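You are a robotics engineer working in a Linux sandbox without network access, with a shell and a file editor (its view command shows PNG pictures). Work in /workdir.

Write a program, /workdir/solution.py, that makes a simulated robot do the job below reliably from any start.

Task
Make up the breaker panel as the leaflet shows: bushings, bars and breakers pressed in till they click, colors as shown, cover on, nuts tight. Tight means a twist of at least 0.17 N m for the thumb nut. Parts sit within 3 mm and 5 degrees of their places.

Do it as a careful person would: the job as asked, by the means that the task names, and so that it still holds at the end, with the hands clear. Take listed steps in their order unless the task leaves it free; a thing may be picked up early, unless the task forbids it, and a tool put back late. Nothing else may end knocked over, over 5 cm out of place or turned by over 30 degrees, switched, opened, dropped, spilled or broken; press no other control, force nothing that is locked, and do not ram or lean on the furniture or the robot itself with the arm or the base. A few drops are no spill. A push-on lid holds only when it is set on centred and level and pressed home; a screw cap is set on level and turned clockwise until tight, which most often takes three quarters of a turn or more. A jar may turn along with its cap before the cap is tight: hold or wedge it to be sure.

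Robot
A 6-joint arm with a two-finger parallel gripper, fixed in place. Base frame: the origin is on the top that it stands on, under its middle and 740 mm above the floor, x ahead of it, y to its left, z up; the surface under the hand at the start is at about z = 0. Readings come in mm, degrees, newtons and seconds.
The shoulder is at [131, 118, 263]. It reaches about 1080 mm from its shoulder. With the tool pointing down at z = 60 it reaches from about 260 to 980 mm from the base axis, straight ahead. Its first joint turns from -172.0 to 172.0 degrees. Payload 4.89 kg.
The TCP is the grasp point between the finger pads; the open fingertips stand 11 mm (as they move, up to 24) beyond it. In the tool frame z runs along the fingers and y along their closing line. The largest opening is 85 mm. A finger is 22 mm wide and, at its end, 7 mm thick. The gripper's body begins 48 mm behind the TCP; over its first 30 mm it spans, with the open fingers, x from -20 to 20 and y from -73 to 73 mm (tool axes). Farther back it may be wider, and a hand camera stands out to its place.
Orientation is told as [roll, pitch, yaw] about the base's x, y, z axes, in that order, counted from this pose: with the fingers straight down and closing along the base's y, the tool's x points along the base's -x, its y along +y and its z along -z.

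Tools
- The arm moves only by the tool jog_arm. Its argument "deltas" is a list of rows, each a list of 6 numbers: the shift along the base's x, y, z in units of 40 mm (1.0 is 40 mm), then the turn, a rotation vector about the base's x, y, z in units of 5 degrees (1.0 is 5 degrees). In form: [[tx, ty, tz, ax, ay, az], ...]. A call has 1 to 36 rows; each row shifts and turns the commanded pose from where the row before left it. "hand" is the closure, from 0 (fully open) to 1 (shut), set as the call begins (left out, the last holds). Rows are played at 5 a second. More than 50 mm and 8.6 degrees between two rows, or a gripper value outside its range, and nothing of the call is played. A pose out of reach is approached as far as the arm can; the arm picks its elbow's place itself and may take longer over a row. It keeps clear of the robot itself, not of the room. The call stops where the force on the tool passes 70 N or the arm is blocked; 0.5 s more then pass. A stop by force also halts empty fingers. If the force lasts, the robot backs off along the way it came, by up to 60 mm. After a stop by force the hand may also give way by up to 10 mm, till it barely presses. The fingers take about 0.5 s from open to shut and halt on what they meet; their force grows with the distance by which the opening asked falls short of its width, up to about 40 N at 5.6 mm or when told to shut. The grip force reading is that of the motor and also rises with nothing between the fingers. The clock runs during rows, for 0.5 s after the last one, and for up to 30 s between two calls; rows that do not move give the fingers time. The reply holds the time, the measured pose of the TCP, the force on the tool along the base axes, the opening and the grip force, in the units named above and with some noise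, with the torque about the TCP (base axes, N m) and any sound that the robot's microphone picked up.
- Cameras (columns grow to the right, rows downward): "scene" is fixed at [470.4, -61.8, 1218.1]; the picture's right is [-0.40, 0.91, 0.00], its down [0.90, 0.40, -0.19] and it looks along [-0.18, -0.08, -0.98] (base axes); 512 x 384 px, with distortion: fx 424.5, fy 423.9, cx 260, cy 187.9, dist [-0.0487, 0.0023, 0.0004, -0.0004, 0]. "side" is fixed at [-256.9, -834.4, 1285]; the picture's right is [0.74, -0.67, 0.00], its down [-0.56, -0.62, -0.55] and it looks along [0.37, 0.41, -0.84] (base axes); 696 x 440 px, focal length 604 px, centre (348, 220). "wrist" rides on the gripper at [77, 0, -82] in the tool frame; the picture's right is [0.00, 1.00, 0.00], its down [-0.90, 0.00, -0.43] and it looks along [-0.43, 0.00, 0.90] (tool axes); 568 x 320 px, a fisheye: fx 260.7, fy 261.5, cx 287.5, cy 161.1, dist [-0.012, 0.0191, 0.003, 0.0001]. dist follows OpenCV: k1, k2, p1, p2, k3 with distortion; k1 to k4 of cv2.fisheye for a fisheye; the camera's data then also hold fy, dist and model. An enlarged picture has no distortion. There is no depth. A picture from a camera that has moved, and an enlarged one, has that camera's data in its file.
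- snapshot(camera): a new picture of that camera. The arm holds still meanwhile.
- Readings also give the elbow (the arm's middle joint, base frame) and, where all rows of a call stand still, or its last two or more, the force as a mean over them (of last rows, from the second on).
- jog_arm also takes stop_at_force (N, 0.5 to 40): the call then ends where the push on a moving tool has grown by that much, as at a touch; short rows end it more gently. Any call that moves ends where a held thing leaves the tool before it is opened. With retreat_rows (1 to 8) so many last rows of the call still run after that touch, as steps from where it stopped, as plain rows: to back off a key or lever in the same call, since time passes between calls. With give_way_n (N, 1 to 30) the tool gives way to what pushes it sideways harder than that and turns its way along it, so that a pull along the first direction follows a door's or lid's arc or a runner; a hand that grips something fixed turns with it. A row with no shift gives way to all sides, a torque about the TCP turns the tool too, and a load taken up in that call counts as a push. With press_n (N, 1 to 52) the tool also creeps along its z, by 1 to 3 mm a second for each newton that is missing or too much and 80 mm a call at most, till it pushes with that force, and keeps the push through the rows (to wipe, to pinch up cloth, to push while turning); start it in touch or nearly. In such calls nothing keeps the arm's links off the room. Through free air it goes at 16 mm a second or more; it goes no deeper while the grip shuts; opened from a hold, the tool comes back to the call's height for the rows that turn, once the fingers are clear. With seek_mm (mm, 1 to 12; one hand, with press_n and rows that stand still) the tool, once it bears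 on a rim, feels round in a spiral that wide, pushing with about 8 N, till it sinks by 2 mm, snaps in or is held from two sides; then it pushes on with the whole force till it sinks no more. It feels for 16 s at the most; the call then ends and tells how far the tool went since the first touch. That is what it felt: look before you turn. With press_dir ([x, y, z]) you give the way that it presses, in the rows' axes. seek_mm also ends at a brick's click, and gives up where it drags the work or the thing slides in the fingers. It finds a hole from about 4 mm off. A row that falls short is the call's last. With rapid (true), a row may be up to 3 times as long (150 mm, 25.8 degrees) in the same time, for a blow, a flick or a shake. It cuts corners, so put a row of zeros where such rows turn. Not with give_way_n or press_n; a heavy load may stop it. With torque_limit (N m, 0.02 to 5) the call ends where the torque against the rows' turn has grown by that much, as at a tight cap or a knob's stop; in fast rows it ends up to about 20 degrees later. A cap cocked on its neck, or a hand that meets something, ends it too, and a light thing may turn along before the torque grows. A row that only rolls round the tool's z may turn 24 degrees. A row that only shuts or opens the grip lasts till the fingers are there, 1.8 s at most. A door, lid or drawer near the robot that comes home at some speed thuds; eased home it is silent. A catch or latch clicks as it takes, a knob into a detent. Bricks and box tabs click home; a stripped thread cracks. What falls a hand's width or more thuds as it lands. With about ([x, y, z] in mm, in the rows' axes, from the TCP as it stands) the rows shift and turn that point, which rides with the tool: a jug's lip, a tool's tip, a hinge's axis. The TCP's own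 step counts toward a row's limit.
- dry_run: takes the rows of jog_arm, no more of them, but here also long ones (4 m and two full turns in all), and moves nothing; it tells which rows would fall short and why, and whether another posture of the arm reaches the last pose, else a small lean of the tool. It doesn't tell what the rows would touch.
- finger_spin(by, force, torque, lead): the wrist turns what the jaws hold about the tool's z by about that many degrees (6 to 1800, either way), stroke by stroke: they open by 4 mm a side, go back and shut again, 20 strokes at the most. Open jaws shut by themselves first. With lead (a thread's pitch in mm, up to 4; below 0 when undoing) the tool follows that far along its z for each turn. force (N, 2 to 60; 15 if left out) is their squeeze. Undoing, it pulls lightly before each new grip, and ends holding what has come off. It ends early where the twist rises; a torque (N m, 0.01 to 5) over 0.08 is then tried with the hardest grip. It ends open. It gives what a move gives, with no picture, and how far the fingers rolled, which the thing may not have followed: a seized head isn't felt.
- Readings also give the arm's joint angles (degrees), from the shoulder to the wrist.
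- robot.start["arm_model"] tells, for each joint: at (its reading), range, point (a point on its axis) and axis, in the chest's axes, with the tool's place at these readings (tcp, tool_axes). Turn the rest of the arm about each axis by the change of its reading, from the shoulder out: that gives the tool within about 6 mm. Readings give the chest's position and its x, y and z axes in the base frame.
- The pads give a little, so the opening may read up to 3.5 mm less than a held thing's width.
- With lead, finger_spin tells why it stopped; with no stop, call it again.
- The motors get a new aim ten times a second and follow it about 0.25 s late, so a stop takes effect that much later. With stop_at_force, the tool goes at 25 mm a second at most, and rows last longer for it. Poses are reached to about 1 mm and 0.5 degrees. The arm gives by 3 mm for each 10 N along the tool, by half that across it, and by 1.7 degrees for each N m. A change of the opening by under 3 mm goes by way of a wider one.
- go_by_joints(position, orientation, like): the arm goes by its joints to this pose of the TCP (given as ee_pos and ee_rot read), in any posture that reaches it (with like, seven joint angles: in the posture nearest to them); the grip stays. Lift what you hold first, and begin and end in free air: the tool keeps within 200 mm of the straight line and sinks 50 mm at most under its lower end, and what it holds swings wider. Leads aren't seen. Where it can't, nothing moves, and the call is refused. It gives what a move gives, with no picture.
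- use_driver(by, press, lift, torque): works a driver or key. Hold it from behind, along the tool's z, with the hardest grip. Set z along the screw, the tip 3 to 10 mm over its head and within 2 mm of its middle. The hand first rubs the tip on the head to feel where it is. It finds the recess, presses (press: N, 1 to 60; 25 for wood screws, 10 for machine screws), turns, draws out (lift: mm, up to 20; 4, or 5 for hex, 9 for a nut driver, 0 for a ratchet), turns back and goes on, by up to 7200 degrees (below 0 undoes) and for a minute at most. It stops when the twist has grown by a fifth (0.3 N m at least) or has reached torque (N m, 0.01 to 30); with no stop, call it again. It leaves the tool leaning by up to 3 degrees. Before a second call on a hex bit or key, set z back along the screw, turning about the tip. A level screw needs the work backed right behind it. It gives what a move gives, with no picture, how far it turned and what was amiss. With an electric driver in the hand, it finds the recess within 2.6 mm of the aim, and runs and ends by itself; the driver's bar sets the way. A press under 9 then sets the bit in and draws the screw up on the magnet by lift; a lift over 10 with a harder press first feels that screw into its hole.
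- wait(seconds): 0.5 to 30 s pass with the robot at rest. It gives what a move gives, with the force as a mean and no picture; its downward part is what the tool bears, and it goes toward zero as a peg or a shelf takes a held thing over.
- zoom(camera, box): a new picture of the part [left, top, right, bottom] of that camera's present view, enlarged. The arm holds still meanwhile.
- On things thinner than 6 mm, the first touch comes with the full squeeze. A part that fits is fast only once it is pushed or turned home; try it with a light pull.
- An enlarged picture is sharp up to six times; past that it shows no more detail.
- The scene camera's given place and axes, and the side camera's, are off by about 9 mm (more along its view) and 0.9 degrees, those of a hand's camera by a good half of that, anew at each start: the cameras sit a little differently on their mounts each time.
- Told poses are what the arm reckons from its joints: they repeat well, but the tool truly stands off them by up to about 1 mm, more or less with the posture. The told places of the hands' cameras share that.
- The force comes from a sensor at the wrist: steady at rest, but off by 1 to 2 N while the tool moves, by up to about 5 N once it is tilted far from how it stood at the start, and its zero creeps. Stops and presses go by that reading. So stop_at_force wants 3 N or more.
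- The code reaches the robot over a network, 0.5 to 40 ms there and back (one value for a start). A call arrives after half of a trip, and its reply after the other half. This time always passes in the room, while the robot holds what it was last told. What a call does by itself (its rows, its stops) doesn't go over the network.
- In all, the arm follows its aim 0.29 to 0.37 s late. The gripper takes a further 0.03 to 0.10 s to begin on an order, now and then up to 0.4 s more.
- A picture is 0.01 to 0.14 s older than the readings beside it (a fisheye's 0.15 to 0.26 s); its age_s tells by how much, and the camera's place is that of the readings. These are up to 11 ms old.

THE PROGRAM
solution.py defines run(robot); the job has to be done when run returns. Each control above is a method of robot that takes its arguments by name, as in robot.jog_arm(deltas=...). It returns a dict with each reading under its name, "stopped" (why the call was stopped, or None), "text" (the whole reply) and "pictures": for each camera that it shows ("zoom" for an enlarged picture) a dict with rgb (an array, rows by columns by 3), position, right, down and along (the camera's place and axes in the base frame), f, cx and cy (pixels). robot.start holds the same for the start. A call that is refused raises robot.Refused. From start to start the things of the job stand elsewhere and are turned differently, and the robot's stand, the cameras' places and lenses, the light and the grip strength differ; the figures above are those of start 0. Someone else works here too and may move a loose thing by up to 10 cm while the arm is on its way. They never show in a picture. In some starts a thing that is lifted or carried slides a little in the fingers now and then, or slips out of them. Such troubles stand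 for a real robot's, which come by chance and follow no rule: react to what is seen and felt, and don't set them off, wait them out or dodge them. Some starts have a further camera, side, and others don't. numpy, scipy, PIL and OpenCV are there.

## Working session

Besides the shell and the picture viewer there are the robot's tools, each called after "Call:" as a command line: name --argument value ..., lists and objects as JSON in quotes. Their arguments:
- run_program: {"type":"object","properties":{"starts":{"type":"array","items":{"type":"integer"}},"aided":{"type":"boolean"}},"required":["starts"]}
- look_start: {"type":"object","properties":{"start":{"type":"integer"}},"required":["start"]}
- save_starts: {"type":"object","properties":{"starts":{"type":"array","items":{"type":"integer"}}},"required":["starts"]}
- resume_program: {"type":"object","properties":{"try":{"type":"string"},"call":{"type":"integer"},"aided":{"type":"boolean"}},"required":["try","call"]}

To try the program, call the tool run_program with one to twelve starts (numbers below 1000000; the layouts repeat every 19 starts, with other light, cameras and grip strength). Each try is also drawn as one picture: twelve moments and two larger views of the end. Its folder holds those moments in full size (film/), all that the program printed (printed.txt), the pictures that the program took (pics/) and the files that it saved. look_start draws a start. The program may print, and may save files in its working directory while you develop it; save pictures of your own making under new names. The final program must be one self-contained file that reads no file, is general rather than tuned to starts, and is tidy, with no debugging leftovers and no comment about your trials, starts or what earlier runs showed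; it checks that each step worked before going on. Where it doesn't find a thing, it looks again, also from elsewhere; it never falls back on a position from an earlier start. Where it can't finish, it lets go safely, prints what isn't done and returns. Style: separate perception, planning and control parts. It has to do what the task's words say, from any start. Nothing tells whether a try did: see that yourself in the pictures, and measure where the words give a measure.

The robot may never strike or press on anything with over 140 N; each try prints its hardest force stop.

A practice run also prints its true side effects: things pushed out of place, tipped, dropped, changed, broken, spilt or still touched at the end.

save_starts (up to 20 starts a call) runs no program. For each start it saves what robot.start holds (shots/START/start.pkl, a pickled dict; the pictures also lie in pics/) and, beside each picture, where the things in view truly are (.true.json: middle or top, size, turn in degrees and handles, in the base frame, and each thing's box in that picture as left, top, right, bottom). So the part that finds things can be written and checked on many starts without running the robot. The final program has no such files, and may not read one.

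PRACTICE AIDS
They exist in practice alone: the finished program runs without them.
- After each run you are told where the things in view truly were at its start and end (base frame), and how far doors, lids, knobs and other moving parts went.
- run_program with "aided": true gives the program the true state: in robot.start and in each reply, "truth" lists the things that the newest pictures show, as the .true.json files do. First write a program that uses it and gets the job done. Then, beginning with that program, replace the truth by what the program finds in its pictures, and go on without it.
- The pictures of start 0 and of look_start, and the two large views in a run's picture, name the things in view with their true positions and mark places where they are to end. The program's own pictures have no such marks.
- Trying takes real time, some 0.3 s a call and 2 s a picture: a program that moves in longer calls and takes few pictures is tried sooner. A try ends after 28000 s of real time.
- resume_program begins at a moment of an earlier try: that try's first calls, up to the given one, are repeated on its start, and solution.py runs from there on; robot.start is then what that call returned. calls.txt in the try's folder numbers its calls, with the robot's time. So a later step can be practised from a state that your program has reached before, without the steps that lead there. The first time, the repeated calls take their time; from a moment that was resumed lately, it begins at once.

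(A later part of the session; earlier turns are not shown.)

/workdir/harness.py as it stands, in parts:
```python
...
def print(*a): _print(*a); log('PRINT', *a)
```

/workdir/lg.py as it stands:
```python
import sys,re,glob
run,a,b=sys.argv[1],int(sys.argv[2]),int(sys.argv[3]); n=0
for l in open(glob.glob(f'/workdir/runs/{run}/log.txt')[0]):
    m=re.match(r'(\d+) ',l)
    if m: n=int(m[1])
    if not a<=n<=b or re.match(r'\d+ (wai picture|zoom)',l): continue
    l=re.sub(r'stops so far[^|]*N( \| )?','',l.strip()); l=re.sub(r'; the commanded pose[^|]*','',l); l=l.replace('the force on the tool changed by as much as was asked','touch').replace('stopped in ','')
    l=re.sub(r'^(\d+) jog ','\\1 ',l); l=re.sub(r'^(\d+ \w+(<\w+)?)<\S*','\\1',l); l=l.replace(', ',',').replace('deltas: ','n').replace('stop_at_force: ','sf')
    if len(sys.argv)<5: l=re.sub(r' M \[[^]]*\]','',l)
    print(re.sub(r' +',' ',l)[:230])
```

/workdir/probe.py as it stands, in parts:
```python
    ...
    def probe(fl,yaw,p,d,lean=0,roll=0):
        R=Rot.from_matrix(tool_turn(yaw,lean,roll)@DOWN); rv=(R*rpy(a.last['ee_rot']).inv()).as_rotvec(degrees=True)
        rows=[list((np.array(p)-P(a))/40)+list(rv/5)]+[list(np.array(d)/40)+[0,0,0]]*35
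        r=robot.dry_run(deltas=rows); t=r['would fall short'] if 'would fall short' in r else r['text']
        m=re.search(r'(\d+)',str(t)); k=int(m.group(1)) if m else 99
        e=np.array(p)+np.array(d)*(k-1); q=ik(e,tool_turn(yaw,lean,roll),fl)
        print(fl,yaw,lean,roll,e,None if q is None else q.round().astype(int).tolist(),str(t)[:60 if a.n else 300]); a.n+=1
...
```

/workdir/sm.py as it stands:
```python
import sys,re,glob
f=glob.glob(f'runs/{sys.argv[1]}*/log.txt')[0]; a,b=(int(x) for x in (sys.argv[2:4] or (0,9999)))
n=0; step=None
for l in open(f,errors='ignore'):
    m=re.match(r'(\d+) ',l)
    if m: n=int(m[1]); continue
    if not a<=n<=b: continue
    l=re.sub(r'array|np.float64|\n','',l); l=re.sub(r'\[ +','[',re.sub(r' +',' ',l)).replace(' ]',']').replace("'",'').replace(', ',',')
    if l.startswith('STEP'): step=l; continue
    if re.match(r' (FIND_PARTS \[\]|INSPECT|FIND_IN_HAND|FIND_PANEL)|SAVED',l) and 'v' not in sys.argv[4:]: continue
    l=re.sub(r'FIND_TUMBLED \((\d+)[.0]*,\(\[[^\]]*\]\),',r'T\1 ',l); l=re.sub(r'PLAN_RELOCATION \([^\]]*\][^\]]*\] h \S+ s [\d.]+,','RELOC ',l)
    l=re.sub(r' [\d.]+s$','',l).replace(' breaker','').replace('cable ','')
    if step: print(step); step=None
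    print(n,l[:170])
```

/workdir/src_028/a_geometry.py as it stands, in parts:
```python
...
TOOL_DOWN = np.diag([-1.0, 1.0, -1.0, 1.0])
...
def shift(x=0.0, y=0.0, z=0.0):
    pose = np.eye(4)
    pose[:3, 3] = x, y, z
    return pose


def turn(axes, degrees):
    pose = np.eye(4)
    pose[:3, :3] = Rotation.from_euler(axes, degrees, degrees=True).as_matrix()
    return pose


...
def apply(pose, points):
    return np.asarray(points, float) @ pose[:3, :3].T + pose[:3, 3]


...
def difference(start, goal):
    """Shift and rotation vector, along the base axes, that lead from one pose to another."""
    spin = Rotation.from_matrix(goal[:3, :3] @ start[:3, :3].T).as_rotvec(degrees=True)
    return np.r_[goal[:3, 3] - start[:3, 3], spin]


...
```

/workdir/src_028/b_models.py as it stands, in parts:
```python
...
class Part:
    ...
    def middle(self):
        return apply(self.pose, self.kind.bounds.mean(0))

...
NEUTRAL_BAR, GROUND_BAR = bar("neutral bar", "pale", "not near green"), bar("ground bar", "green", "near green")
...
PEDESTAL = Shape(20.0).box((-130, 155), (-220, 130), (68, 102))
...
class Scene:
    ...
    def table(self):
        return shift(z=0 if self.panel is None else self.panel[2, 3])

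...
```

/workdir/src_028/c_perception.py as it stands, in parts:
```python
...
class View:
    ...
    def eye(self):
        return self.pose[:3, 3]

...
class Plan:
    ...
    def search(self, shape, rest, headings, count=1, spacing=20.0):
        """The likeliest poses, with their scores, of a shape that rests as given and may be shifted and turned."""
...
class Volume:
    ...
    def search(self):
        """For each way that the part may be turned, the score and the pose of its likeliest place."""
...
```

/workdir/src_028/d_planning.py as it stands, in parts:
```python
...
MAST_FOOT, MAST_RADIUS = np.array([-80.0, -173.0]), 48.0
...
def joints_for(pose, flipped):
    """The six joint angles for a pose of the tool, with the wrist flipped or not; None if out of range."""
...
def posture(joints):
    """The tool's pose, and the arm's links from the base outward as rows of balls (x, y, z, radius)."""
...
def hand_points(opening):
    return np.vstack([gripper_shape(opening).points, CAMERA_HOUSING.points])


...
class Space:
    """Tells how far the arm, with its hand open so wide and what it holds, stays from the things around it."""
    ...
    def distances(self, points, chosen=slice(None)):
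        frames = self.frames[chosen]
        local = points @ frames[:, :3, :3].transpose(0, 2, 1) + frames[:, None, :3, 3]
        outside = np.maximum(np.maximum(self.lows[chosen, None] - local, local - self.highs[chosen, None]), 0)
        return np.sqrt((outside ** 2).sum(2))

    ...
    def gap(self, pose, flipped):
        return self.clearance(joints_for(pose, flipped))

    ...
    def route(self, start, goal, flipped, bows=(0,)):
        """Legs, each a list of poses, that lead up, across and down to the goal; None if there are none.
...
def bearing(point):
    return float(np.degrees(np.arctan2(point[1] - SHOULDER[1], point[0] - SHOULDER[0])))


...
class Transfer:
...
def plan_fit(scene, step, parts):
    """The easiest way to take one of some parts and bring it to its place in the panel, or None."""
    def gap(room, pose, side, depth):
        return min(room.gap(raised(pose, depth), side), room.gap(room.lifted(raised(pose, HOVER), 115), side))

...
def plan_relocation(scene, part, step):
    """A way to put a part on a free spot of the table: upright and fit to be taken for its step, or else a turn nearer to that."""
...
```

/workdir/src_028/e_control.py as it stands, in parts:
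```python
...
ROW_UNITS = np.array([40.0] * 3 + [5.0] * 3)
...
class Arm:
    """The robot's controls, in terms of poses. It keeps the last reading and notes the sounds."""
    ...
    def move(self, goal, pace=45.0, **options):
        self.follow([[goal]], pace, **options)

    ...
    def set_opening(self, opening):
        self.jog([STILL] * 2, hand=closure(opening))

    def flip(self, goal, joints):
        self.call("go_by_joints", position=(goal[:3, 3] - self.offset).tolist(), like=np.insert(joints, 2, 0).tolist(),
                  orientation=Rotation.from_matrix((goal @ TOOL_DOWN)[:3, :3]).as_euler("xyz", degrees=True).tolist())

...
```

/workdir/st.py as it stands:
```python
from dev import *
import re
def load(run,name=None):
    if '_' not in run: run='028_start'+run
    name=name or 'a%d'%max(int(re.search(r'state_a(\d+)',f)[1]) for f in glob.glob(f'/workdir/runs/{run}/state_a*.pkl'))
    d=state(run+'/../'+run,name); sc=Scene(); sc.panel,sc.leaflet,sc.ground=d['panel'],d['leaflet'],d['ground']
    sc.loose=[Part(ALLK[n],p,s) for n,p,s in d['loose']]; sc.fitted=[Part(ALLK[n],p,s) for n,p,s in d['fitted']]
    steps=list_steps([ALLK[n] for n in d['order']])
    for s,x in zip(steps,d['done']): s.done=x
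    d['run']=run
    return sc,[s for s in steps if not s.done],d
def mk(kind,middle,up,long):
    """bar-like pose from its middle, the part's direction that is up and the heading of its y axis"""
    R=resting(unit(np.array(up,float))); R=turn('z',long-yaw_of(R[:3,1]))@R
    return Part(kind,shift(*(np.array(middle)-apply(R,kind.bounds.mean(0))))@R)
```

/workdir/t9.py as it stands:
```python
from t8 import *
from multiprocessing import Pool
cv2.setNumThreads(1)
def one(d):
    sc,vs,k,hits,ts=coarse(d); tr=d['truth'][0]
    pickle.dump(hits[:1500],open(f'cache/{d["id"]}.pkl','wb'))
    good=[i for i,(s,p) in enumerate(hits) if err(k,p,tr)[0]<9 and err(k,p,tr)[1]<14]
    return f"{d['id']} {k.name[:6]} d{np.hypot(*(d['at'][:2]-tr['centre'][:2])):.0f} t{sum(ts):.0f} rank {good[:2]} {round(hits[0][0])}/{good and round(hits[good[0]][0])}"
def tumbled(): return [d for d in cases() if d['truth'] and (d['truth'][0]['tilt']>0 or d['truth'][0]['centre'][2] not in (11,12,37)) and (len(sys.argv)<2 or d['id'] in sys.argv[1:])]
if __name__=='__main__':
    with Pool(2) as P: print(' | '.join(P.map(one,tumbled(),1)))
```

```bash
cd /workdir && python sm.py 028_start44 150 420 | grep -v "no station" | cut -c1-170 | head -24; n=$(grep -n "meet the robot" runs/028_start44/log.txt | head -1 | cut -d: -f2 | cut -d' ' -f1); echo $n; python lg.py 028_start44 $((n-8)) $((n+5)) | cut -c1-330; grep -h "dry_run" *.py | head -5; grep -rh "dry_run\|would" runs/00*/printed.txt | head -5 | cut -c1-400
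```

```text
STEP 5 neutral bar in its seat
162 PRINT neutral bar in its seat: the fingers missed the neutral bar
178  FIND_PARTS [neutral bar [86.9 -338.4 11.1] up [0. 0. 1.] h 170 s 0.64]
178  T150 neutral bar [85.1 -337.2 14.6] up [0.13 0.01 0.99] h 169 s 0.63)
187  T36 neutral bar [86.9 -337.6 10.] up [0.02 0. 1.] h 170 s 0.76)
206 PRINT neutral bar in its seat: the neutral bar slipped out of the fingers
222  T150 neutral bar [137.4 -259.5 11.2] up [-0.93 -0. 0.37] h 177 s 0.67)
231  T36 neutral bar [138.6 -259.6 8.4] up [-0.98 -0.01 0.2] h 175 s 0.62)
231  RELOC None)
231  PLAN_DRAG ([136.76 -267.62 40.07] [0. -20. 76.9],([-34.47,-28.93,0.]))
253  T150 neutral bar [136. -268.6 7.] up [-0.9 -0. -0.44] h -2 s 0.61)
262  T36 neutral bar [132.6 -268.5 7.5] up [1. 0. 0.06] h -5 s 0.64)
262  RELOC None)
262  PLAN_DRAG ([130.46 -276.54 38.54] [0. -20. 75.1],([-34.47,-28.93,0.]))
284  T150 neutral bar [138.9 -268.9 7.2] up [0.06 -0.01 -1.] h -2 s 0.58)
293  T36 neutral bar [133.2 -268.6 7.7] up [1. -0.01 0.01] h 56 s 0.61)
293  RELOC None)
293  PLAN_DRAG ([131.07 -276.6 38.96] [0. 20. -104.8],([-34.47,-28.93,0.]))
299
291 travel {n8,hand: 0.01} t677 [175.0,-317.6,120.3] [-0.1,37.3,-53.7] F [0.2,0.8,0.9] w 84.2
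FIND_TUMBLED (36,array([ 139.,-269., 1.]),'neutral bar [ 133.2 -268.6 7.7] up [ 1. -0.01 0.01] h 56 s 0.61') 22.5s
PLAN_RELOCATION ('neutral bar [ 133.2 -268.6 7.7] up [ 1. -0.01 0.01] h 56 s 0.61',None) 2.1s
PLAN_DRAG ('[ 131.07 -276.6 38.96] [ 0. 20. -104.8]',array([-34.47,-28.93, 0. ])) 0.1s
294 travel {n10,hand: 1.0} t706 [131.7,-277.5,128.4] [0.0,20.1,-104.7] F [0.7,0.4,0.4] w 0.0
295 touch<drag {n30,sf4} t711 [131.6,-277.3,42.7] [0.0,20.1,-104.7] F [0.2,0.2,1.7] w 0.0 row 25: touch
296 drag<relocate {n17,press_n: 6,give_way_n: 12} t715 [97.3,-305.7,26.2] [0.0,20.3,-104.7] F [2.7,4.0,8.7] w 0.0
297 ease<let_go {n1} t716 [96.3,-306.4,27.3] [-0.1,20.1,-104.7] F [0.5,0.8,0.2] w 0.0
298 set_opening<let_go {n2,hand: 1.0} t717 [96.3,-306.4,27.4] [-0.1,20.1,-104.7] F [0.57,0.72,0.29] w 0.0
299 touch<let_go {n28,sf12} t719 [96.5,-306.4,54.2] [-0.1,20.1,-104.7] F [0.5,0.6,0.0] w 0.0 out of reach,approached as far as the arm can: row 9 (row 9: the arm would meet the robot's body; short by 4.0 mm and 0.0 degrees)
SAVED a11 at call 299 real 1017
300 travel {n10,hand: 0.01} t721 [96.5,-306.4,54.1] [-0.1,20.1,-104.7] F [0.5,0.8,0.0] w 85.0 out of reach,approached as far as the arm can: row 1 (row 1: the arm would meet the robot's body; short by 14.0 mm and 0.0 degrees)
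301 travel {n13,hand: 0.01} t722 [96.5,-306.4,54.1] [-0.1,20.1,-104.7] F [0.4,0.7,0.2] w 85.0 out of reach,approached as far as the arm can: row 1 (row 1: the arm would meet the robot's body; short by 14.0 mm and 0.0 degrees)
302 travel {n10,hand: 0.01} t722 [96.5,-306.4,54.1] [-0.1,20.1,-104.7] F [0.6,0.8,0.0] w 85.0 out of reach,approached as far as the arm can: row 1 (row 1: the arm would meet the robot's body; short by 14.0 mm and 0.0 degrees)
303 travel {n10,hand: 0.01} t723 [96.5,-306.4,54.1] [-0.1,20.1,-104.7] F [0.5,0.8,0.2] w 85.0 out of reach,approached as far as the arm can: row 1 (row 1: the arm would meet the robot's body; short by 14.0 mm and 0.0 degrees)
304 travel {n11,hand: 0.01} t724 [96.5,-306.4,54.1] [-0.1,20.1,-104.7] F [0.7,0.8,0.2] w 85.0 out of reach,approached as far as the arm can: row 1 (row 1: the arm would meet the robot's body; short by 14.0 mm and 0.0 degrees)
            elif name != 'dry_run':
        r=robot.dry_run(deltas=rows); t=r['would fall short'] if 'would fall short' in r else r['text']
            elif name != 'dry_run':
out of reach, approached as far as the arm can: row 2 (row 2: the arm would meet the robot's body; short by 6.0 mm and 2.0 degrees)
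would fall short: row 1, 2, 3 (row 1: the arm would meet the robot's body; short by 68.0 mm and 0.0 degrees; another posture of the arm reaches the last pose) ['stopped', 'text', 'would fall short', 'truth', 'pictures']
```

```bash
cd /workdir && grep -h "^29[89]\|^30[01]" runs/028_start44/calls.txt; python - <<'E'
from st import *
for z in (27,54,60,80,120):
  T=shift(96.5,-306.4,z)@turn('xyz',[0,20.1,-104.7])@TOOL_DOWN
  for f in (False,True):
    j=joints_for(T,f)
    if j is None: print(z,f,None); continue
    pose,links=posture(j); hand=apply(pose,hand_points(0)); inner=links[:7].reshape(-1,4); outer=links[3:].reshape(-1,4)
    dd=cdist(hand,inner[:,:3])-inner[:,3]; i,k=np.unravel_index(dd.argmin(),dd.shape)
    sp=Space([(PEDESTAL,np.eye(4))],0)
    print(z,f,j.round(),'self',dd.min().round(),k//6,hand[i].round(),'ped',sp.distances(hand).min().round(),'mast',(np.linalg.norm(outer[:,:2]-MAST_FOOT,axis=1)-outer[:,3]).min().round())
E
cat probe.py | head -40
```

```text
298 716.8 s jog_arm
299 719.2 s jog_arm
300 720.7 s jog_arm
301 721.6 s jog_arm
27 False [-108.   20.  142.  142.   91.   -3.] self 63.0 6 [  92. -325.  190.] ped 37.0 mast 49.0
27 True None
54 False [-108.   15.  141.  136.   91.   -3.] self 63.0 6 [  92. -325.  217.] ped 62.0 mast 49.0
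54 True None
60 False [-108.   14.  141.  135.   91.   -3.] self 63.0 6 [  92. -325.  223.] ped 68.0 mast 49.0
60 True None
80 False [-108.   10.  140.  130.   91.   -3.] self 63.0 6 [  92. -325.  243.] ped 68.0 mast 49.0
80 True None
120 False [-108.    3.  138.  121.   91.   -3.] self 63.0 6 [  92. -325.  283.] ped 67.0 mast 50.0
120 True None
import re
def run(robot):
    a=A(robot)
    def probe(fl,yaw,p,d,lean=0,roll=0):
        R=Rot.from_matrix(tool_turn(yaw,lean,roll)@DOWN); rv=(R*rpy(a.last['ee_rot']).inv()).as_rotvec(degrees=True)
        rows=[list((np.array(p)-P(a))/40)+list(rv/5)]+[list(np.array(d)/40)+[0,0,0]]*35
        r=robot.dry_run(deltas=rows); t=r['would fall short'] if 'would fall short' in r else r['text']
        m=re.search(r'(\d+)',str(t)); k=int(m.group(1)) if m else 99
        e=np.array(p)+np.array(d)*(k-1); q=ik(e,tool_turn(yaw,lean,roll),fl)
        print(fl,yaw,lean,roll,e,None if q is None else q.round().astype(int).tolist(),str(t)[:60 if a.n else 300]); a.n+=1
    a.go([330,-190,260]); 
    for fl,yaw in ((False,-90),(True,90)):
        if fl: flip(a,yaw,True)
        a.go([300,-380,220],(0,0,yaw))
        for y in (-300,-376,-440,-520,-630):
            for z in (35,150,250):
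                probe(fl,yaw,[210 if y>-330 else 160,y,z],[-5,0,0])
        probe(fl,yaw,[160,-376,35],[-5,0,0],roll=6 if fl else -6)
        probe(fl,yaw,[160,-376,35],[-5,0,0],lean=20 if fl else -20)
        for z in (35,150,260,350,430):
            probe(fl,yaw,[330,-200,z],[-5,3.7,0])
        a.go([330,-190,220],(0,0,yaw))
```

View /workdir/start0/pics/000_side.png

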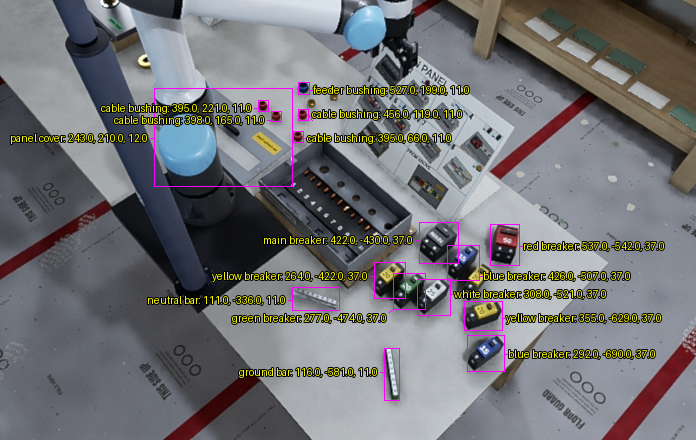

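```bash
cd /workdir && cat build.py; cat > e11.py <<'E'
import re
def run(robot):
    arm = Arm(robot); rng = np.random.default_rng(int(re.findall(r'start(\d+)', os.getcwd())[0])); out = []
    H = lambda f: shift(339, -190, 250) @ turn('z', bearing([339, -190]) - 25 + 180 * f) @ TOOL_DOWN
    arm.move(H(False)); sp = Space([(PEDESTAL, np.eye(4))], 40)
    arm.set_opening(40)
    for f in (False, True):
        if f: arm.flip(H(True), joints_for(H(True), True))
        n = 0
        while n < 130:
            p = np.array([rng.uniform(40, 260), rng.uniform(-600, -230) if n % 4 else rng.uniform(-230, 400), rng.uniform(25, 260)])
            R = turn('z', bearing(p) + 180 * f + rng.uniform(-110, 110)) @ turn('x', rng.normal() * 10) @ turn('y', rng.uniform(-35, 50)) @ TOOL_DOWN
            a = rng.uniform(120, 230); d = 4 * np.array([np.cos(np.radians(a)), np.sin(np.radians(a)), 0])
            g = [sp.gap(shift(*(p + k * d)) @ R, f) for k in (0, 6, 24)]
            if not (g[0] > 3 and g[1] > 0 and g[2] <= 0) or joints_for(shift(*(p + 30 * d)) @ R, f) is None: continue
            T = shift(*p) @ R; legs = sp.route(arm.pose, T, f)
            if legs is None: continue
            across = legs[1]; ps = [arm.pose, across[len(across) // 3], across[2 * len(across) // 3], across[-1], T] + [shift(*(k * d)) @ T for k in range(1, 33)]
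            r = robot.dry_run(deltas=[(difference(x, y) / ROW_UNITS).tolist() for x, y in zip(ps, ps[1:])])
            out.append((f, ps[1:], r.get('would fall short'), r['text'])); n += 1
    pickle.dump(out, open('probe.pkl', 'wb')); print(out[0][2:], len(out))
    print(robot.dry_run(deltas=[[0, 0, 1, 0, 0, 0]]))
E
python build.py e11.py
```

```text
"""build.py            -> final solution.py
   build.py exp.py [state.pkl] -> dev solution.py"""
import sys,glob,pickle,base64
s=''.join(open(f).read() for f in sorted(glob.glob('/workdir/src/[a-g]_*.py')))
if len(sys.argv)>1:
    s+=open('/workdir/harness.py').read()
    if len(sys.argv)>2: s+='STATE = pickle.loads(%r)\n'%open(glob.glob(sys.argv[2])[0],'rb').read(); print('resume at',pickle.load(open(glob.glob(sys.argv[2])[0],'rb'))['call'])
    else: s+='STATE = None\n'
    s+='FISH = %r\n'%open('/workdir/runs/013_start7/fish.pkl','rb').read()
    s+=open(sys.argv[1]).read()
    s+='''
_run = run
def run(robot):
    try: _run(robot)
    except Exception as e: log(traceback.format_exc()); _print('EXC', repr(e)[:150], [(f.name, f.lineno) for f in traceback.extract_tb(e.__traceback__)[-3:]])
'''
compile(s,'solution.py','exec'); open('/workdir/solution.py','w').write(s)
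```

Call:
run_program --starts '[44,46,49]'

```text
start 44: the program ran to its end; ended at 20 s after 264 calls; force stops 0; side effects: none; picture: runs/029_start44/film.png
truly, at the start (base frame, mm): panel cover middle [276.0, 226.0, 12.0], turned -96.0 degrees; feeder bushing middle [536.0, 239.0, 11.0], turned -126.0 degrees; cable bushing middle [439.0, 258.0, 11.0], turned -100.0 degrees; cable bushing middle [501.0, 88.0, 11.0], turned -109.0 degrees; cable bushing middle [508.0, 33.0, 11.0], turned -85.0 degrees; cable bushing middle [445.0, 32.0, 11.0], turned -97.0 degrees; neutral bar middle [110.0, -387.0, 11.0], turned -104.0 degrees; ground bar middle [123.0, -555.0, 11.0], turned -126.0 degrees; main breaker middle [426.0, -405.0, 37.0], turned -82.0 degrees; red breaker middle [463.0, -649.0, 37.0], turned -114.0 degrees; yellow breaker middle [292.0, -427.0, 37.0], turned -96.0 degrees; blue breaker middle [312.0, -667.0, 37.0], turned -108.0 degrees; white breaker middle [296.0, -537.0, 37.0], turned -86.0 degrees; yellow breaker middle [284.0, -593.0, 37.0], turned -110.0 degrees; green breaker middle [269.0, -476.0, 37.0], turned -87.0 degrees; blue breaker middle [420.0, -473.0, 37.0], turned -101.0 degrees
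truly, at the end (base frame, mm): panel cover middle [276.0, 226.0, 12.0], turned -96.0 degrees; feeder bushing middle [536.0, 239.0, 11.0], turned -126.0 degrees; cable bushing middle [439.0, 258.0, 11.0], turned -100.0 degrees; cable bushing middle [501.0, 88.0, 11.0], turned -109.0 degrees; cable bushing middle [508.0, 33.0, 11.0], turned -85.0 degrees; cable bushing middle [445.0, 32.0, 11.0], turned -97.0 degrees; neutral bar middle [110.0, -387.0, 11.0], turned -104.0 degrees; ground bar middle [123.0, -555.0, 11.0], turned -126.0 degrees; main breaker middle [426.0, -405.0, 37.0], turned -82.0 degrees; red breaker middle [463.0, -649.0, 37.0], turned -114.0 degrees; yellow breaker middle [292.0, -427.0, 37.0], turned -96.0 degrees; blue breaker middle [312.0, -667.0, 37.0], turned -108.0 degrees; white breaker middle [296.0, -537.0, 37.0], turned -86.0 degrees; yellow breaker middle [284.0, -593.0, 37.0], turned -110.0 degrees; green breaker middle [269.0, -476.0, 37.0], turned -87.0 degrees; blue breaker middle [420.0, -473.0, 37.0], turned -101.0 degrees
("row 18, 19, 20, 21, 22, 23, 24, 25, 26, 27, 28, 29, 30, 31, 32, 33, 34, 35, 36 (row 18: the arm would meet the robot's body; short by 4.0 mm and 0.0 degrees; no clear posture reaches the last pose from here; it does with the tool turned by [-9.0, -10.0, 6.0] degrees about the base axes)", "would fall short: row 18, 19, 20, 21, 22, 23, 24, 25, 26, 27, 28, 29, 30, 31, 32, 33, 34, 35, 36 (row 18: the arm would meet the robot's body; short by 4.0 mm and 0.0 degrees; no clear posture reaches the last pose from here; it does with the tool turned by [-9.0, -10.0, 6.0] degrees about the base axes)") 260
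{'stopped': None, 'text': 'every row is in reach', 'every row is in reach': '', 'pictures': {}}

start 46: the program ran to its end; ended at 26 s after 264 calls; force stops 0; side effects: none; picture: runs/029_start46/film.png
truly, at the start (base frame, mm): panel cover middle [251.0, 229.0, 12.0], turned -82.0 degrees; feeder bushing middle [471.0, 320.0, 11.0], turned -70.0 degrees; cable bushing middle [493.0, 165.0, 11.0], turned -105.0 degrees; cable bushing middle [413.0, 222.0, 11.0], turned -81.0 degrees; cable bushing middle [428.0, 129.0, 11.0], turned -80.0 degrees; cable bushing middle [440.0, 10.0, 11.0], turned -62.0 degrees; neutral bar middle [120.0, -426.0, 11.0], turned -77.0 degrees; ground bar middle [200.0, -586.0, 11.0], turned -92.0 degrees; main breaker middle [452.0, -419.0, 37.0], turned -67.0 degrees; red breaker middle [435.0, -644.0, 37.0], turned -84.0 degrees; yellow breaker middle [308.0, -404.0, 37.0], turned -91.0 degrees; blue breaker middle [262.0, -683.0, 37.0], turned -100.0 degrees; white breaker middle [301.0, -541.0, 37.0], turned -99.0 degrees; yellow breaker middle [313.0, -607.0, 37.0], turned -96.0 degrees; green breaker middle [292.0, -477.0, 37.0], turned -83.0 degrees; blue breaker middle [417.0, -499.0, 37.0], turned -82.0 degrees
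truly, at the end (base frame, mm): panel cover middle [251.0, 229.0, 12.0], turned -82.0 degrees; feeder bushing middle [471.0, 320.0, 11.0], turned -70.0 degrees; cable bushing middle [493.0, 165.0, 11.0], turned -105.0 degrees; cable bushing middle [413.0, 222.0, 11.0], turned -81.0 degrees; cable bushing middle [428.0, 129.0, 11.0], turned -80.0 degrees; cable bushing middle [440.0, 10.0, 11.0], turned -62.0 degrees; neutral bar middle [120.0, -426.0, 11.0], turned -77.0 degrees; ground bar middle [200.0, -586.0, 11.0], turned -92.0 degrees; main breaker middle [452.0, -419.0, 37.0], turned -67.0 degrees; red breaker middle [435.0, -644.0, 37.0], turned -84.0 degrees; yellow breaker middle [308.0, -404.0, 37.0], turned -91.0 degrees; blue breaker middle [262.0, -683.0, 37.0], turned -100.0 degrees; white breaker middle [301.0, -541.0, 37.0], turned -99.0 degrees; yellow breaker middle [313.0, -607.0, 37.0], turned -96.0 degrees; green breaker middle [292.0, -477.0, 37.0], turned -83.0 degrees; blue breaker middle [417.0, -499.0, 37.0], turned -82.0 degrees
("row 11, 12, 13, 14, 15, 16, 17, 18, 19, 20, 21, 22, 23, 24, 25, 26, 27, 28, 29, 30, 31, 32, 33, 34, 35, 36 (row 11: the arm would meet the robot's body; short by 5.0 mm and 0.0 degrees; no clear posture reaches the last pose from here; it does with the tool turned by [-22.0, -20.0, 1.0] degrees about the base axes)", "would fall short: row 11, 12, 13, 14, 15, 16, 17, 18, 19, 20, 21, 22, 23, 24, 25, 26, 27, 28, 29, 30, 31, 32, 33, 34, 35, 36 (row 11: the arm would meet the robot's body; short by 5.0 mm and 0.0 degrees; no clear posture reaches the last pose from here; it does with the tool turned by [-22.0, -20.0, 1.0] degrees about the base axes)") 260
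{'stopped': None, 'text': 'every row is in reach', 'every row is in reach': '', 'pictures': {}}

start 49: the program ran to its end; ended at 21 s after 264 calls; force stops 0; side effects: none; picture: runs/029_start49/film.png
truly, at the start (base frame, mm): panel cover middle [248.0, 211.0, 12.0], turned -81.0 degrees; feeder bushing middle [531.0, 299.0, 11.0], turned -119.0 degrees; cable bushing middle [417.0, 238.0, 11.0], turned -78.0 degrees; cable bushing middle [436.0, 159.0, 11.0], turned -88.0 degrees; cable bushing middle [529.0, 36.0, 11.0], turned -61.0 degrees; cable bushing middle [465.0, 66.0, 11.0], turned -95.0 degrees; neutral bar middle [85.0, -411.0, 11.0], turned -95.0 degrees; ground bar middle [182.0, -491.0, 11.0], turned -125.0 degrees; main breaker middle [425.0, -429.0, 37.0], turned -97.0 degrees; red breaker middle [492.0, -647.0, 37.0], turned -78.0 degrees; yellow breaker middle [297.0, -418.0, 37.0], turned -88.0 degrees; blue breaker middle [337.0, -649.0, 37.0], turned -81.0 degrees; white breaker middle [303.0, -525.0, 37.0], turned -87.0 degrees; yellow breaker middle [270.0, -586.0, 37.0], turned -101.0 degrees; green breaker middle [287.0, -479.0, 37.0], turned -89.0 degrees; blue breaker middle [460.0, -503.0, 37.0], turned -94.0 degrees
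truly, at the end (base frame, mm): panel cover middle [248.0, 211.0, 12.0], turned -81.0 degrees; feeder bushing middle [531.0, 299.0, 11.0], turned -119.0 degrees; cable bushing middle [417.0, 238.0, 11.0], turned -78.0 degrees; cable bushing middle [436.0, 159.0, 11.0], turned -88.0 degrees; cable bushing middle [529.0, 36.0, 11.0], turned -61.0 degrees; cable bushing middle [465.0, 66.0, 11.0], turned -95.0 degrees; neutral bar middle [85.0, -411.0, 11.0], turned -95.0 degrees; ground bar middle [182.0, -491.0, 11.0], turned -125.0 degrees; main breaker middle [425.0, -429.0, 37.0], turned -97.0 degrees; red breaker middle [492.0, -647.0, 37.0], turned -78.0 degrees; yellow breaker middle [297.0, -418.0, 37.0], turned -88.0 degrees; blue breaker middle [337.0, -649.0, 37.0], turned -81.0 degrees; white breaker middle [303.0, -525.0, 37.0], turned -87.0 degrees; yellow breaker middle [270.0, -586.0, 37.0], turned -101.0 degrees; green breaker middle [287.0, -479.0, 37.0], turned -89.0 degrees; blue breaker middle [460.0, -503.0, 37.0], turned -94.0 degrees
("row 27, 28, 29, 30, 31, 32, 33, 34, 35, 36 (row 27: the arm would meet the robot's body; short by 5.0 mm and 0.0 degrees; no clear posture reaches the last pose from here; it does with the tool turned by [-7.0, 13.0, 0.0] degrees about the base axes)", "would fall short: row 27, 28, 29, 30, 31, 32, 33, 34, 35, 36 (row 27: the arm would meet the robot's body; short by 5.0 mm and 0.0 degrees; no clear posture reaches the last pose from here; it does with the tool turned by [-7.0, 13.0, 0.0] degrees about the base axes)") 260
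{'stopped': None, 'text': 'every row is in reach', 'every row is in reach': '', 'pictures': {}}
```

```bash
cd /workdir && cat > t18.py <<'E'
from st import *
ped=Space([(PEDESTAL,np.eye(4))],40)
def met(T,f):
    j=joints_for(T,f)
    if j is None: return None
    pose,links=posture(j); hand=apply(pose,ped.hand); inner=links[:7].reshape(-1,4); outer=links[3:].reshape(-1,4)
    dd=cdist(hand,inner[:,:3])-inner[:,3]; i,k=np.unravel_index(dd.argmin(),dd.shape)
    m=np.linalg.norm(outer[:,:2]-MAST_FOOT,axis=1)-outer[:,3]; km=m.argmin()
    return dd.min(),k//6,ped.distances(hand).min(),(ped.distances(outer[:,:3])-outer[:,3]).min(),m.min(),km//6+3,outer[km,2],np.linalg.norm(hand[:,:2]-MAST_FOOT,axis=1).min()
for r in (44,46,49):
    out=pickle.load(open(f'runs/029_start{r}/probe.pkl','rb')); rows=[]; bad=0
    for f,ps,w,t in out:
        if not w: continue
        k=int(re.search(r'\d+',w)[0])
        if 'body' not in w: continue
        m=met(ps[k-1],f)
        if m is None: continue
        if ped.gap(ps[max(k-2,0)],f)>0: bad+=1; print(r,int(f),k,ps[k-1][:3,3].round(),np.array(m).round()) if r==44 or m[4]>62 else 0
        rows.append(m)
    R=np.array(rows); print(r,len(out),len(R),'model-free',bad)
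    s=(R[:,0]>30)&(R[:,2]>15)&(R[:,3]>15); print(' mast',np.percentile(R[s,4],[0,10,50,90,100]),s.sum())
    s=(R[:,4]>65)&(R[:,2]>15)&(R[:,3]>15); print(' self',np.percentile(R[s,0],[0,10,50,90,100]) if s.any() else 0,s.sum())
    s=(R[:,4]>65)&(R[:,0]>30); print(' ped',np.percentile(np.minimum(R[s,2],R[s,3]),[0,10,50,90,100]) if s.any() else 0,s.sum())
E
python t18.py | cut -c1-120 | tail -70
```

```text
44 0 18 [154. 201. 225.] [ 56.   6. 117. 260.  49.   3. 666. 398.]
44 0 21 [ 43. 342. 206.] [ 65.   6. 179. 265.  45.   3. 668. 453.]
44 0 11 [  31. -250.  218.] [ 51.   6.  92. 233.  44.   6. 464.  95.]
44 0 24 [  72. -231.  188.] [ 60.   6.  62. 199.  52.   5. 489. 111.]
44 0 25 [153. 353. 231.] [ 60.   6. 204. 297.  46.   3. 664. 489.]
44 0 15 [ 178. -373.   94.] [ 65.   6.  88. 171.  47.   6. 332. 203.]
44 0 11 [162. 279. 231.] [ 61.   6. 161. 270.  50.   4. 607. 432.]
44 0 15 [  93. -401.  194.] [ 62.   6. 158. 262.  49.   6. 428. 217.]
44 0 28 [ 102. -229.  149.] [ 56.   1.  27. 162.  46.   6. 408.  66.]
44 0 17 [141. 136. 181.] [ 40.   0.  54. 192.  46.   4. 653. 327.]
44 0 10 [186. 108. 238.] [ 31.   1. 110. 243.  49.   4. 545. 327.]
44 0 11 [223. 280. 245.] [ 59.   6. 182. 308.  46.   3. 662. 472.]
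44 0 3 [142. 320. 213.] [ 47.   6. 164. 226.  64.   3. 678. 419.]
44 0 16 [ 107. -571.  251.] [ 61.   6. 341. 427.  46.   4. 627. 366.]
44 0 12 [  44. -348.  213.] [ 60.   6. 142. 268.  51.   6. 461. 146.]
44 0 26 [ 103. -325.  259.] [ 59.   6. 159. 303.  51.   6. 518. 170.]
44 0 26 [ 112. -423.  172.] [ 61.   6. 153. 244.  48.   6. 393. 231.]
44 0 24 [187. 324. 230.] [ 62.   6. 209. 304.  46.   3. 669. 448.]
44 1 15 [ 127. -238.  229.] [ 63.   6. 101. 245.  52.   5. 524. 159.]
44 1 25 [ 149. -245.  168.] [ 64.   6.  40. 184.  45.   5. 497. 156.]
44 1 21 [  70. -324.   84.] [ 59.   6.  12.  83.  45.   5. 445. 139.]
44 1 13 [  22. -223.  139.] [ 49.   6.  11. 139.  47.   5. 469.  57.]
44 1 14 [ 195. -226.  212.] [ 56.   1.  85. 224.  46.   6. 455. 195.]
44 1 19 [ 109. -366.  247.] [ 62.   6. 185. 237.  54.   5. 537. 177.]
44 1 13 [  95. -385.  170.] [ 62.   6. 135. 239.  46.   4. 608. 211.]
44 260 226 model-free 25
 mast [17.04 22.39 37.21 46.16 63.69] 171
 self [-9.41 -2.05  4.87 14.05 15.63] 17
 ped [0. 0. 0. 0. 0.] 14
46 0 11 [226.  51. 239.] [ 25.   1. 125. 262. 191.   5. 569. 314.]
46 0 27 [166. 145. 107.] [ 52.   6.   0. 137. 232.   3. 684. 371.]
46 1 24 [ 51. 212.  73.] [ 39.   1.   3. 102. 227.   3. 684. 320.]
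46 1 19 [178.  40. 134.] [ 23.   0.  16. 159. 280.   3. 651. 294.]
46 1 3 [ 212. -251.  142.] [ 62.   6.  39. 113. 115.   6. 374. 218.]
46 260 227 model-free 22
 mast [ 15.59  25.94  37.55  45.57 114.96] 166
 self [-8.62 -4.38  7.27 23.08 61.83] 19
 ped [ 0.    0.    0.    0.   38.91] 24
49 0 26 [181. -40. 157.] [ 23.   0.  36. 178. 190.   4. 591. 265.]
49 0 20 [194.  22. 228.] [ 22.   1. 105. 243. 191.   4. 581. 293.]
49 1 3 [ 86. 223. 130.] [ 36.   1.  43. 121.  88.   3. 682. 311.]
49 1 4 [201. 279. 101.] [ 60.   6.  76. 113. 187.   3. 688. 407.]
49 260 236 model-free 20
 mast [ 18.8   23.29  36.71  45.9  187.36] 173
 self [-9.02 -3.87  4.48 29.4  60.18] 16
 ped [ 0.    0.    0.    0.   76.47] 30
```

```bash
cd /workdir && cat > t19.py <<'E'
from st import *
ped=Space([(PEDESTAL,np.eye(4))],40)
D=[];OK=[]
for r in (44,46,49):
    for f,ps,w,t in pickle.load(open(f'runs/029_start{r}/probe.pkl','rb')):
        k=int(re.search(r'\d+',w)[0]) if w else 37
        if w and 'body' not in w or k<6: continue
        for i in (k-1,k-2,k-3):
            if i>35: continue
            j=joints_for(ps[i],f)
            if j is None: continue
            pose,links=posture(j); hand=apply(pose,ped.hand); inner=links[:7].reshape(-1,4); outer=links[3:].reshape(-1,4)
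            s=(cdist(hand,inner[:,:3])-inner[:,3]).min(); p=min(ped.distances(hand).min(),(ped.distances(outer[:,:3])-outer[:,3]).min())
            if i==k-1 and s>28 and p>12: D.append((links,hand,j))
            if i==k-2: OK.append((links,hand,j))
def metr(L,foot,ext=0): return (np.linalg.norm(L[...,:2]-foot,axis=-1)-L[...,3])
L=np.array([d[0] for d in D]); m=metr(L,MAST_FOOT)[:,3:]; mn=m.min((1,2)); which=m.reshape(len(m),-1).argmin(1)
for w in np.unique(which):
    s=(which==w)&(mn<70); print('link',w//6+3,w%6,s.sum(),np.percentile(mn[s],[0,25,50,75,100]).round() if s.any() else '', L[s][:,3:].reshape(-1,36,4)[:,w,2].mean().round() if s.any() else '')
s=mn<70
def f(x):
    foot=MAST_FOOT+x[:2]; LL=L[s][:,3:].copy(); LL[...,3]+=x[2:8][None,:,None]; LL[...,:2]-=(LL[...,2:3]-500)*x[8:10]/100
    return np.r_[metr(LL,foot).min((1,2))-40,.3*x]
x=least_squares(f,np.zeros(10),loss='soft_l1',f_scale=3).x; print(x,np.percentile(f(x)[:-10],[0,5,25,50,75,95,100]))
H=np.array([np.linalg.norm(d[1][:,:2]-MAST_FOOT,axis=1).min() for d in D]); print(np.sort(H)[:20].round(), np.sort(mn)[-12:])
E
python t19.py
```

```text
link 3 0 42 [32. 37. 40. 45. 50.] 627.0
link 3 1 4 [33. 33. 35. 39. 44.] 669.0
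link 3 3 1 [17. 17. 17. 17. 17.] 666.0
link 4 0 99 [30. 32. 34. 37. 47.] 624.0
link 4 1 44 [37. 41. 43. 44. 52.] 619.0
link 4 2 51 [42. 44. 45. 45. 49.] 603.0
link 4 3 34 [27. 36. 40. 42. 45.] 581.0
link 4 4 28 [21. 23. 24. 32. 42.] 562.0
link 4 5 26 [19. 22. 22. 24. 29.] 539.0
link 5 0 1 [24. 24. 24. 24. 24.] 587.0
link 5 1 39 [19. 22. 25. 37. 45.] 518.0
link 5 2 41 [27. 35. 42. 44. 50.] 506.0
link 5 3 7 [48. 48. 48. 52. 54.] 521.0
link 6 0 96 [16. 26. 33. 43. 56.] 397.0
link 6 1 1 [52. 52. 52. 52. 52.] 496.0
[-20.7   -3.1  -22.83  -0.21  -2.94  27.1   -0.     0.    18.84  10.14] [-28.15 -12.7   -4.39   0.1    4.11   9.12  22.11]
[39. 39. 41. 54. 62. 64. 66. 67. 70. 71. 71. 71. 74. 74. 75. 76. 78. 80. 81. 83.] [50.17 50.38 50.82 51.38 51.52 51.76 51.92 51.99 52.12 53.22 53.76 55.76]
```

```bash
cd /workdir && cat ed.py; cat t12.py; cat > t20.py <<'E'
from st import *
import st,dev
sc,steps,d=load('45','a6'); step=steps[0]; print(step)
rng=np.random.default_rng(0); sc.loose=[p for p in sc.loose if p.kind.family!='bar']
cases=[Part(NEUTRAL_BAR,shift(rng.uniform(50,150),rng.uniform(-460,-310),sc.table[2,3])@turn('z',rng.uniform(-45,45))) for _ in range(30)]
for R in (48,57):
    dev.MAST_RADIUS=R; out=[]
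    for p in cases:
        sc.loose.append(p); out.append('F' if plan_fit(sc,step,[p]) else 'r' if plan_relocation(sc,p,step) else f'({p.middle[0]:.0f},{p.middle[1]:.0f})'); sc.loose.pop()
    print(R,''.join(out))
E
python t20.py
```

```text
def sub(p,*pairs):
    s=open(p).read()
    for a,b in zip(pairs[::2],pairs[1::2]):
        assert a in s,(p,a); s=s.replace(a,b)
    open(p,'w').write(s)
def between(p,a,b,new):
    s=open(p).read(); i=s.index(a); j=s.index(b,i) if b else len(s); open(p,'w').write(s[:i]+new+s[j:])
A,B,C,D,E,F=('/workdir/src/'+n+'.py' for n in ('a_geometry','b_models','c_perception','d_planning','e_control','f_job'))
from t9 import *
def three(d):
    sc=scene_of(d); k=ALLK[d['kind']]; s,p=pickle.load(open(f'cache/{d["id"]}f.pkl','rb'))[1]; part=levelled(Part(k,p),sc.table); sc.loose.append(part)
    steps=list_steps([ALLK[n] for n in d['order']]); st=[s for s in steps if s.kind is k and not any(apart(f.pose,sc.panel@s.place)[0]<1 for f in sc.fitted)][0]
    t=time.time(); o=f"{d['id']} {k.name[:4]} {tilt(p):.0f}:"
    if tilt(p)<20 and k.family!='bar' and plan_fit(sc,st,[part]): return o+' direct'
    T=plan_relocation(sc,part,st)
    if T is None: return o+f' NONE drag {plan_drag(sc,part) is not None} {time.time()-t:.0f}s'
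    return o+f" w{T.pinch.width:.0f} lean {180-tilt(T.tool):.0f}>{180-tilt(T.place):.0f} up {(T.place@inverse(T.pinch.hold))[2,:3].round().astype(int)} {time.time()-t:.0f}s"
if __name__=='__main__':
    with Pool(2) as P: print(' | '.join(P.map(three,tumbled(),1)))
neutral bar in its seat
48 FFFFFFFFFFFFFFFFFFFFFFrFFFFFFF
57 FFFFFFFFFFFFFFFFFrFFFFrFFFFFFF
```

```bash
cd /workdir && for f in runs/02[3-8]*/log.txt; do if grep -q "PLAN_RELOCATION ('[a-z]* bar" $f; then r=$(echo $f | cut -d/ -f2); echo == $r; python sm.py $r 0 9999 | grep -E "T36 [a-z]* bar|PRINT [a-z]* bar|RELOC \(\((22.0|15.9|16.0|9.5)" | cut -c1-150 | head -12; fi; done | grep -v "^$" | tail -60
```

```text
== 026_start36
184 PRINT neutral bar in its seat: (dropped)
227  T36 neutral bar [40.6 -293. 9.] up [1. -0.04 0.01] h 144 s 0.65)
227  RELOC ((22.00000000000002),False,[56.19 -296.9 28.13] [-1.1 40. -14.1],[464.19 159.9 72.38] [-0. -47.9 52.9],([0.,-1.,0.])))
278  T36 neutral bar [401.4 96.9 4.9] up [-0.35 0. -0.94] h -178 s 0.39)
311  T36 neutral bar [480.9 -70. 18.6] up [-0.97 0.13 -0.21] h -28 s 0.50)
352  T36 neutral bar [474.6 173.9 55.2] up [0. 1. -0.] h 59 s 0.53)
392  T36 neutral bar [475.9 175.3 10.8] up [-0.01 0.01 1.] h 157 s 0.88)
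== 026_start37
61 PRINT ground bar in its seat: (dropped)
88  T36 ground bar [253.1 -328.4 70.7] up [0.78 0.59 0.22] h -180 s 0.50)
== 028_start42
243 PRINT neutral bar in its seat: it didnt click
270  T36 neutral bar [224.1 -125.5 34.6] up [-0.04 -0.07 1.] h -1 s 0.82)
351 PRINT ground bar in its seat: the ground bar slipped out of the fingers
394 PRINT ground bar in its seat: it didnt click
419  T36 ground bar [225.4 -259.2 35.2] up [-0.01 0.07 1.] h -1 s 0.85)
== 028_start44
162 PRINT neutral bar in its seat: the fingers missed the neutral bar
187  T36 neutral bar [86.9 -337.6 10.] up [0.02 0. 1.] h 170 s 0.76)
206 PRINT neutral bar in its seat: the neutral bar slipped out of the fingers
231  T36 neutral bar [138.6 -259.6 8.4] up [-0.98 -0.01 0.2] h 175 s 0.62)
262  T36 neutral bar [132.6 -268.5 7.5] up [1. 0. 0.06] h -5 s 0.64)
293  T36 neutral bar [133.2 -268.6 7.7] up [1. -0.01 0.01] h 56 s 0.61)
680  T36 neutral bar [641.3 -474.6 -0.8] up [-0.69 -0. -0.72] h -91 s 0.31)
702  T36 neutral bar [201. 327.8 22.3] up [0.21 0. 0.98] h 174 s 0.56)
702  RELOC ((15.999999999999975),False,[204.63 327.41 39.1] [12.1 0. 84.3],[499.94 199.97 28.31] [0. -0.2 24.4],([0.,0.,1.])))
707 PRINT neutral bar in its seat: the fingers missed the neutral bar
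731  T36 neutral bar [229.9 331.9 -4.3] up [1. 0. 0.06] h -7 s 0.58)
== 028_start46
169 PRINT neutral bar in its seat: (dropped)
196  T36 neutral bar [242.6 -224.7 33.] up [0.33 -0. -0.94] h -1 s 0.72)
== 028_start48
542 PRINT ground bar in its seat: it didnt click
567  T36 ground bar [224.1 -259. 34.9] up [0.03 -0.07 1.] h 180 s 0.79)
== 028_start49
203 PRINT neutral bar in its seat: (dropped)
228  T36 neutral bar [235.2 -172.7 36.2] up [1. -0.01 0.04] h -163 s 0.80)
228  RELOC ((22.00000000000002),False,[243. -204.28 60.27] [12.7 0. 93.3],[448.06 233.19 34.23] [-0. 0.6 31.1],([1.,-0.,0.])))
237 PRINT neutral bar in its seat: the fingers missed the neutral bar
262  T36 neutral bar [238.5 -172.3 35.1] up [0.95 -0.01 -0.3] h 1 s 0.55)
283  T36 neutral bar [238.9 -172.4 33.2] up [-0.99 0.01 -0.17] h -180 s 0.50)
304  T36 neutral bar [239.7 -171.9 39.5] up [0.99 0.13 -0.06] h 68 s 0.53)
331  T36 neutral bar [228.1 -139. 33.2] up [0.94 0.08 -0.33] h 24 s 0.67)
362  T36 neutral bar [223.9 -169.6 36.1] up [-1. 0. 0.04] h 12 s 0.71)
389  T36 neutral bar [215.8 -207.3 36.6] up [-0.99 0.1 -0.02] h 103 s 0.59)
== 028_start50
205 PRINT ground bar in its seat: (dropped)
228  T36 ground bar [169. -448.3 5.7] up [-0.03 -0. -1.] h -17 s 0.65)
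228  RELOC ((15.999999999999975),False,[165.72 -461.56 29.43] [-2.6 40. -109.],[476.94 130.81 69.77] [-0. -50.2 -14.1],([-0.,1.,0.])))
270  T36 ground bar [497.9 125.8 55.5] up [0. 1. 0.] h -12 s 0.62)
```

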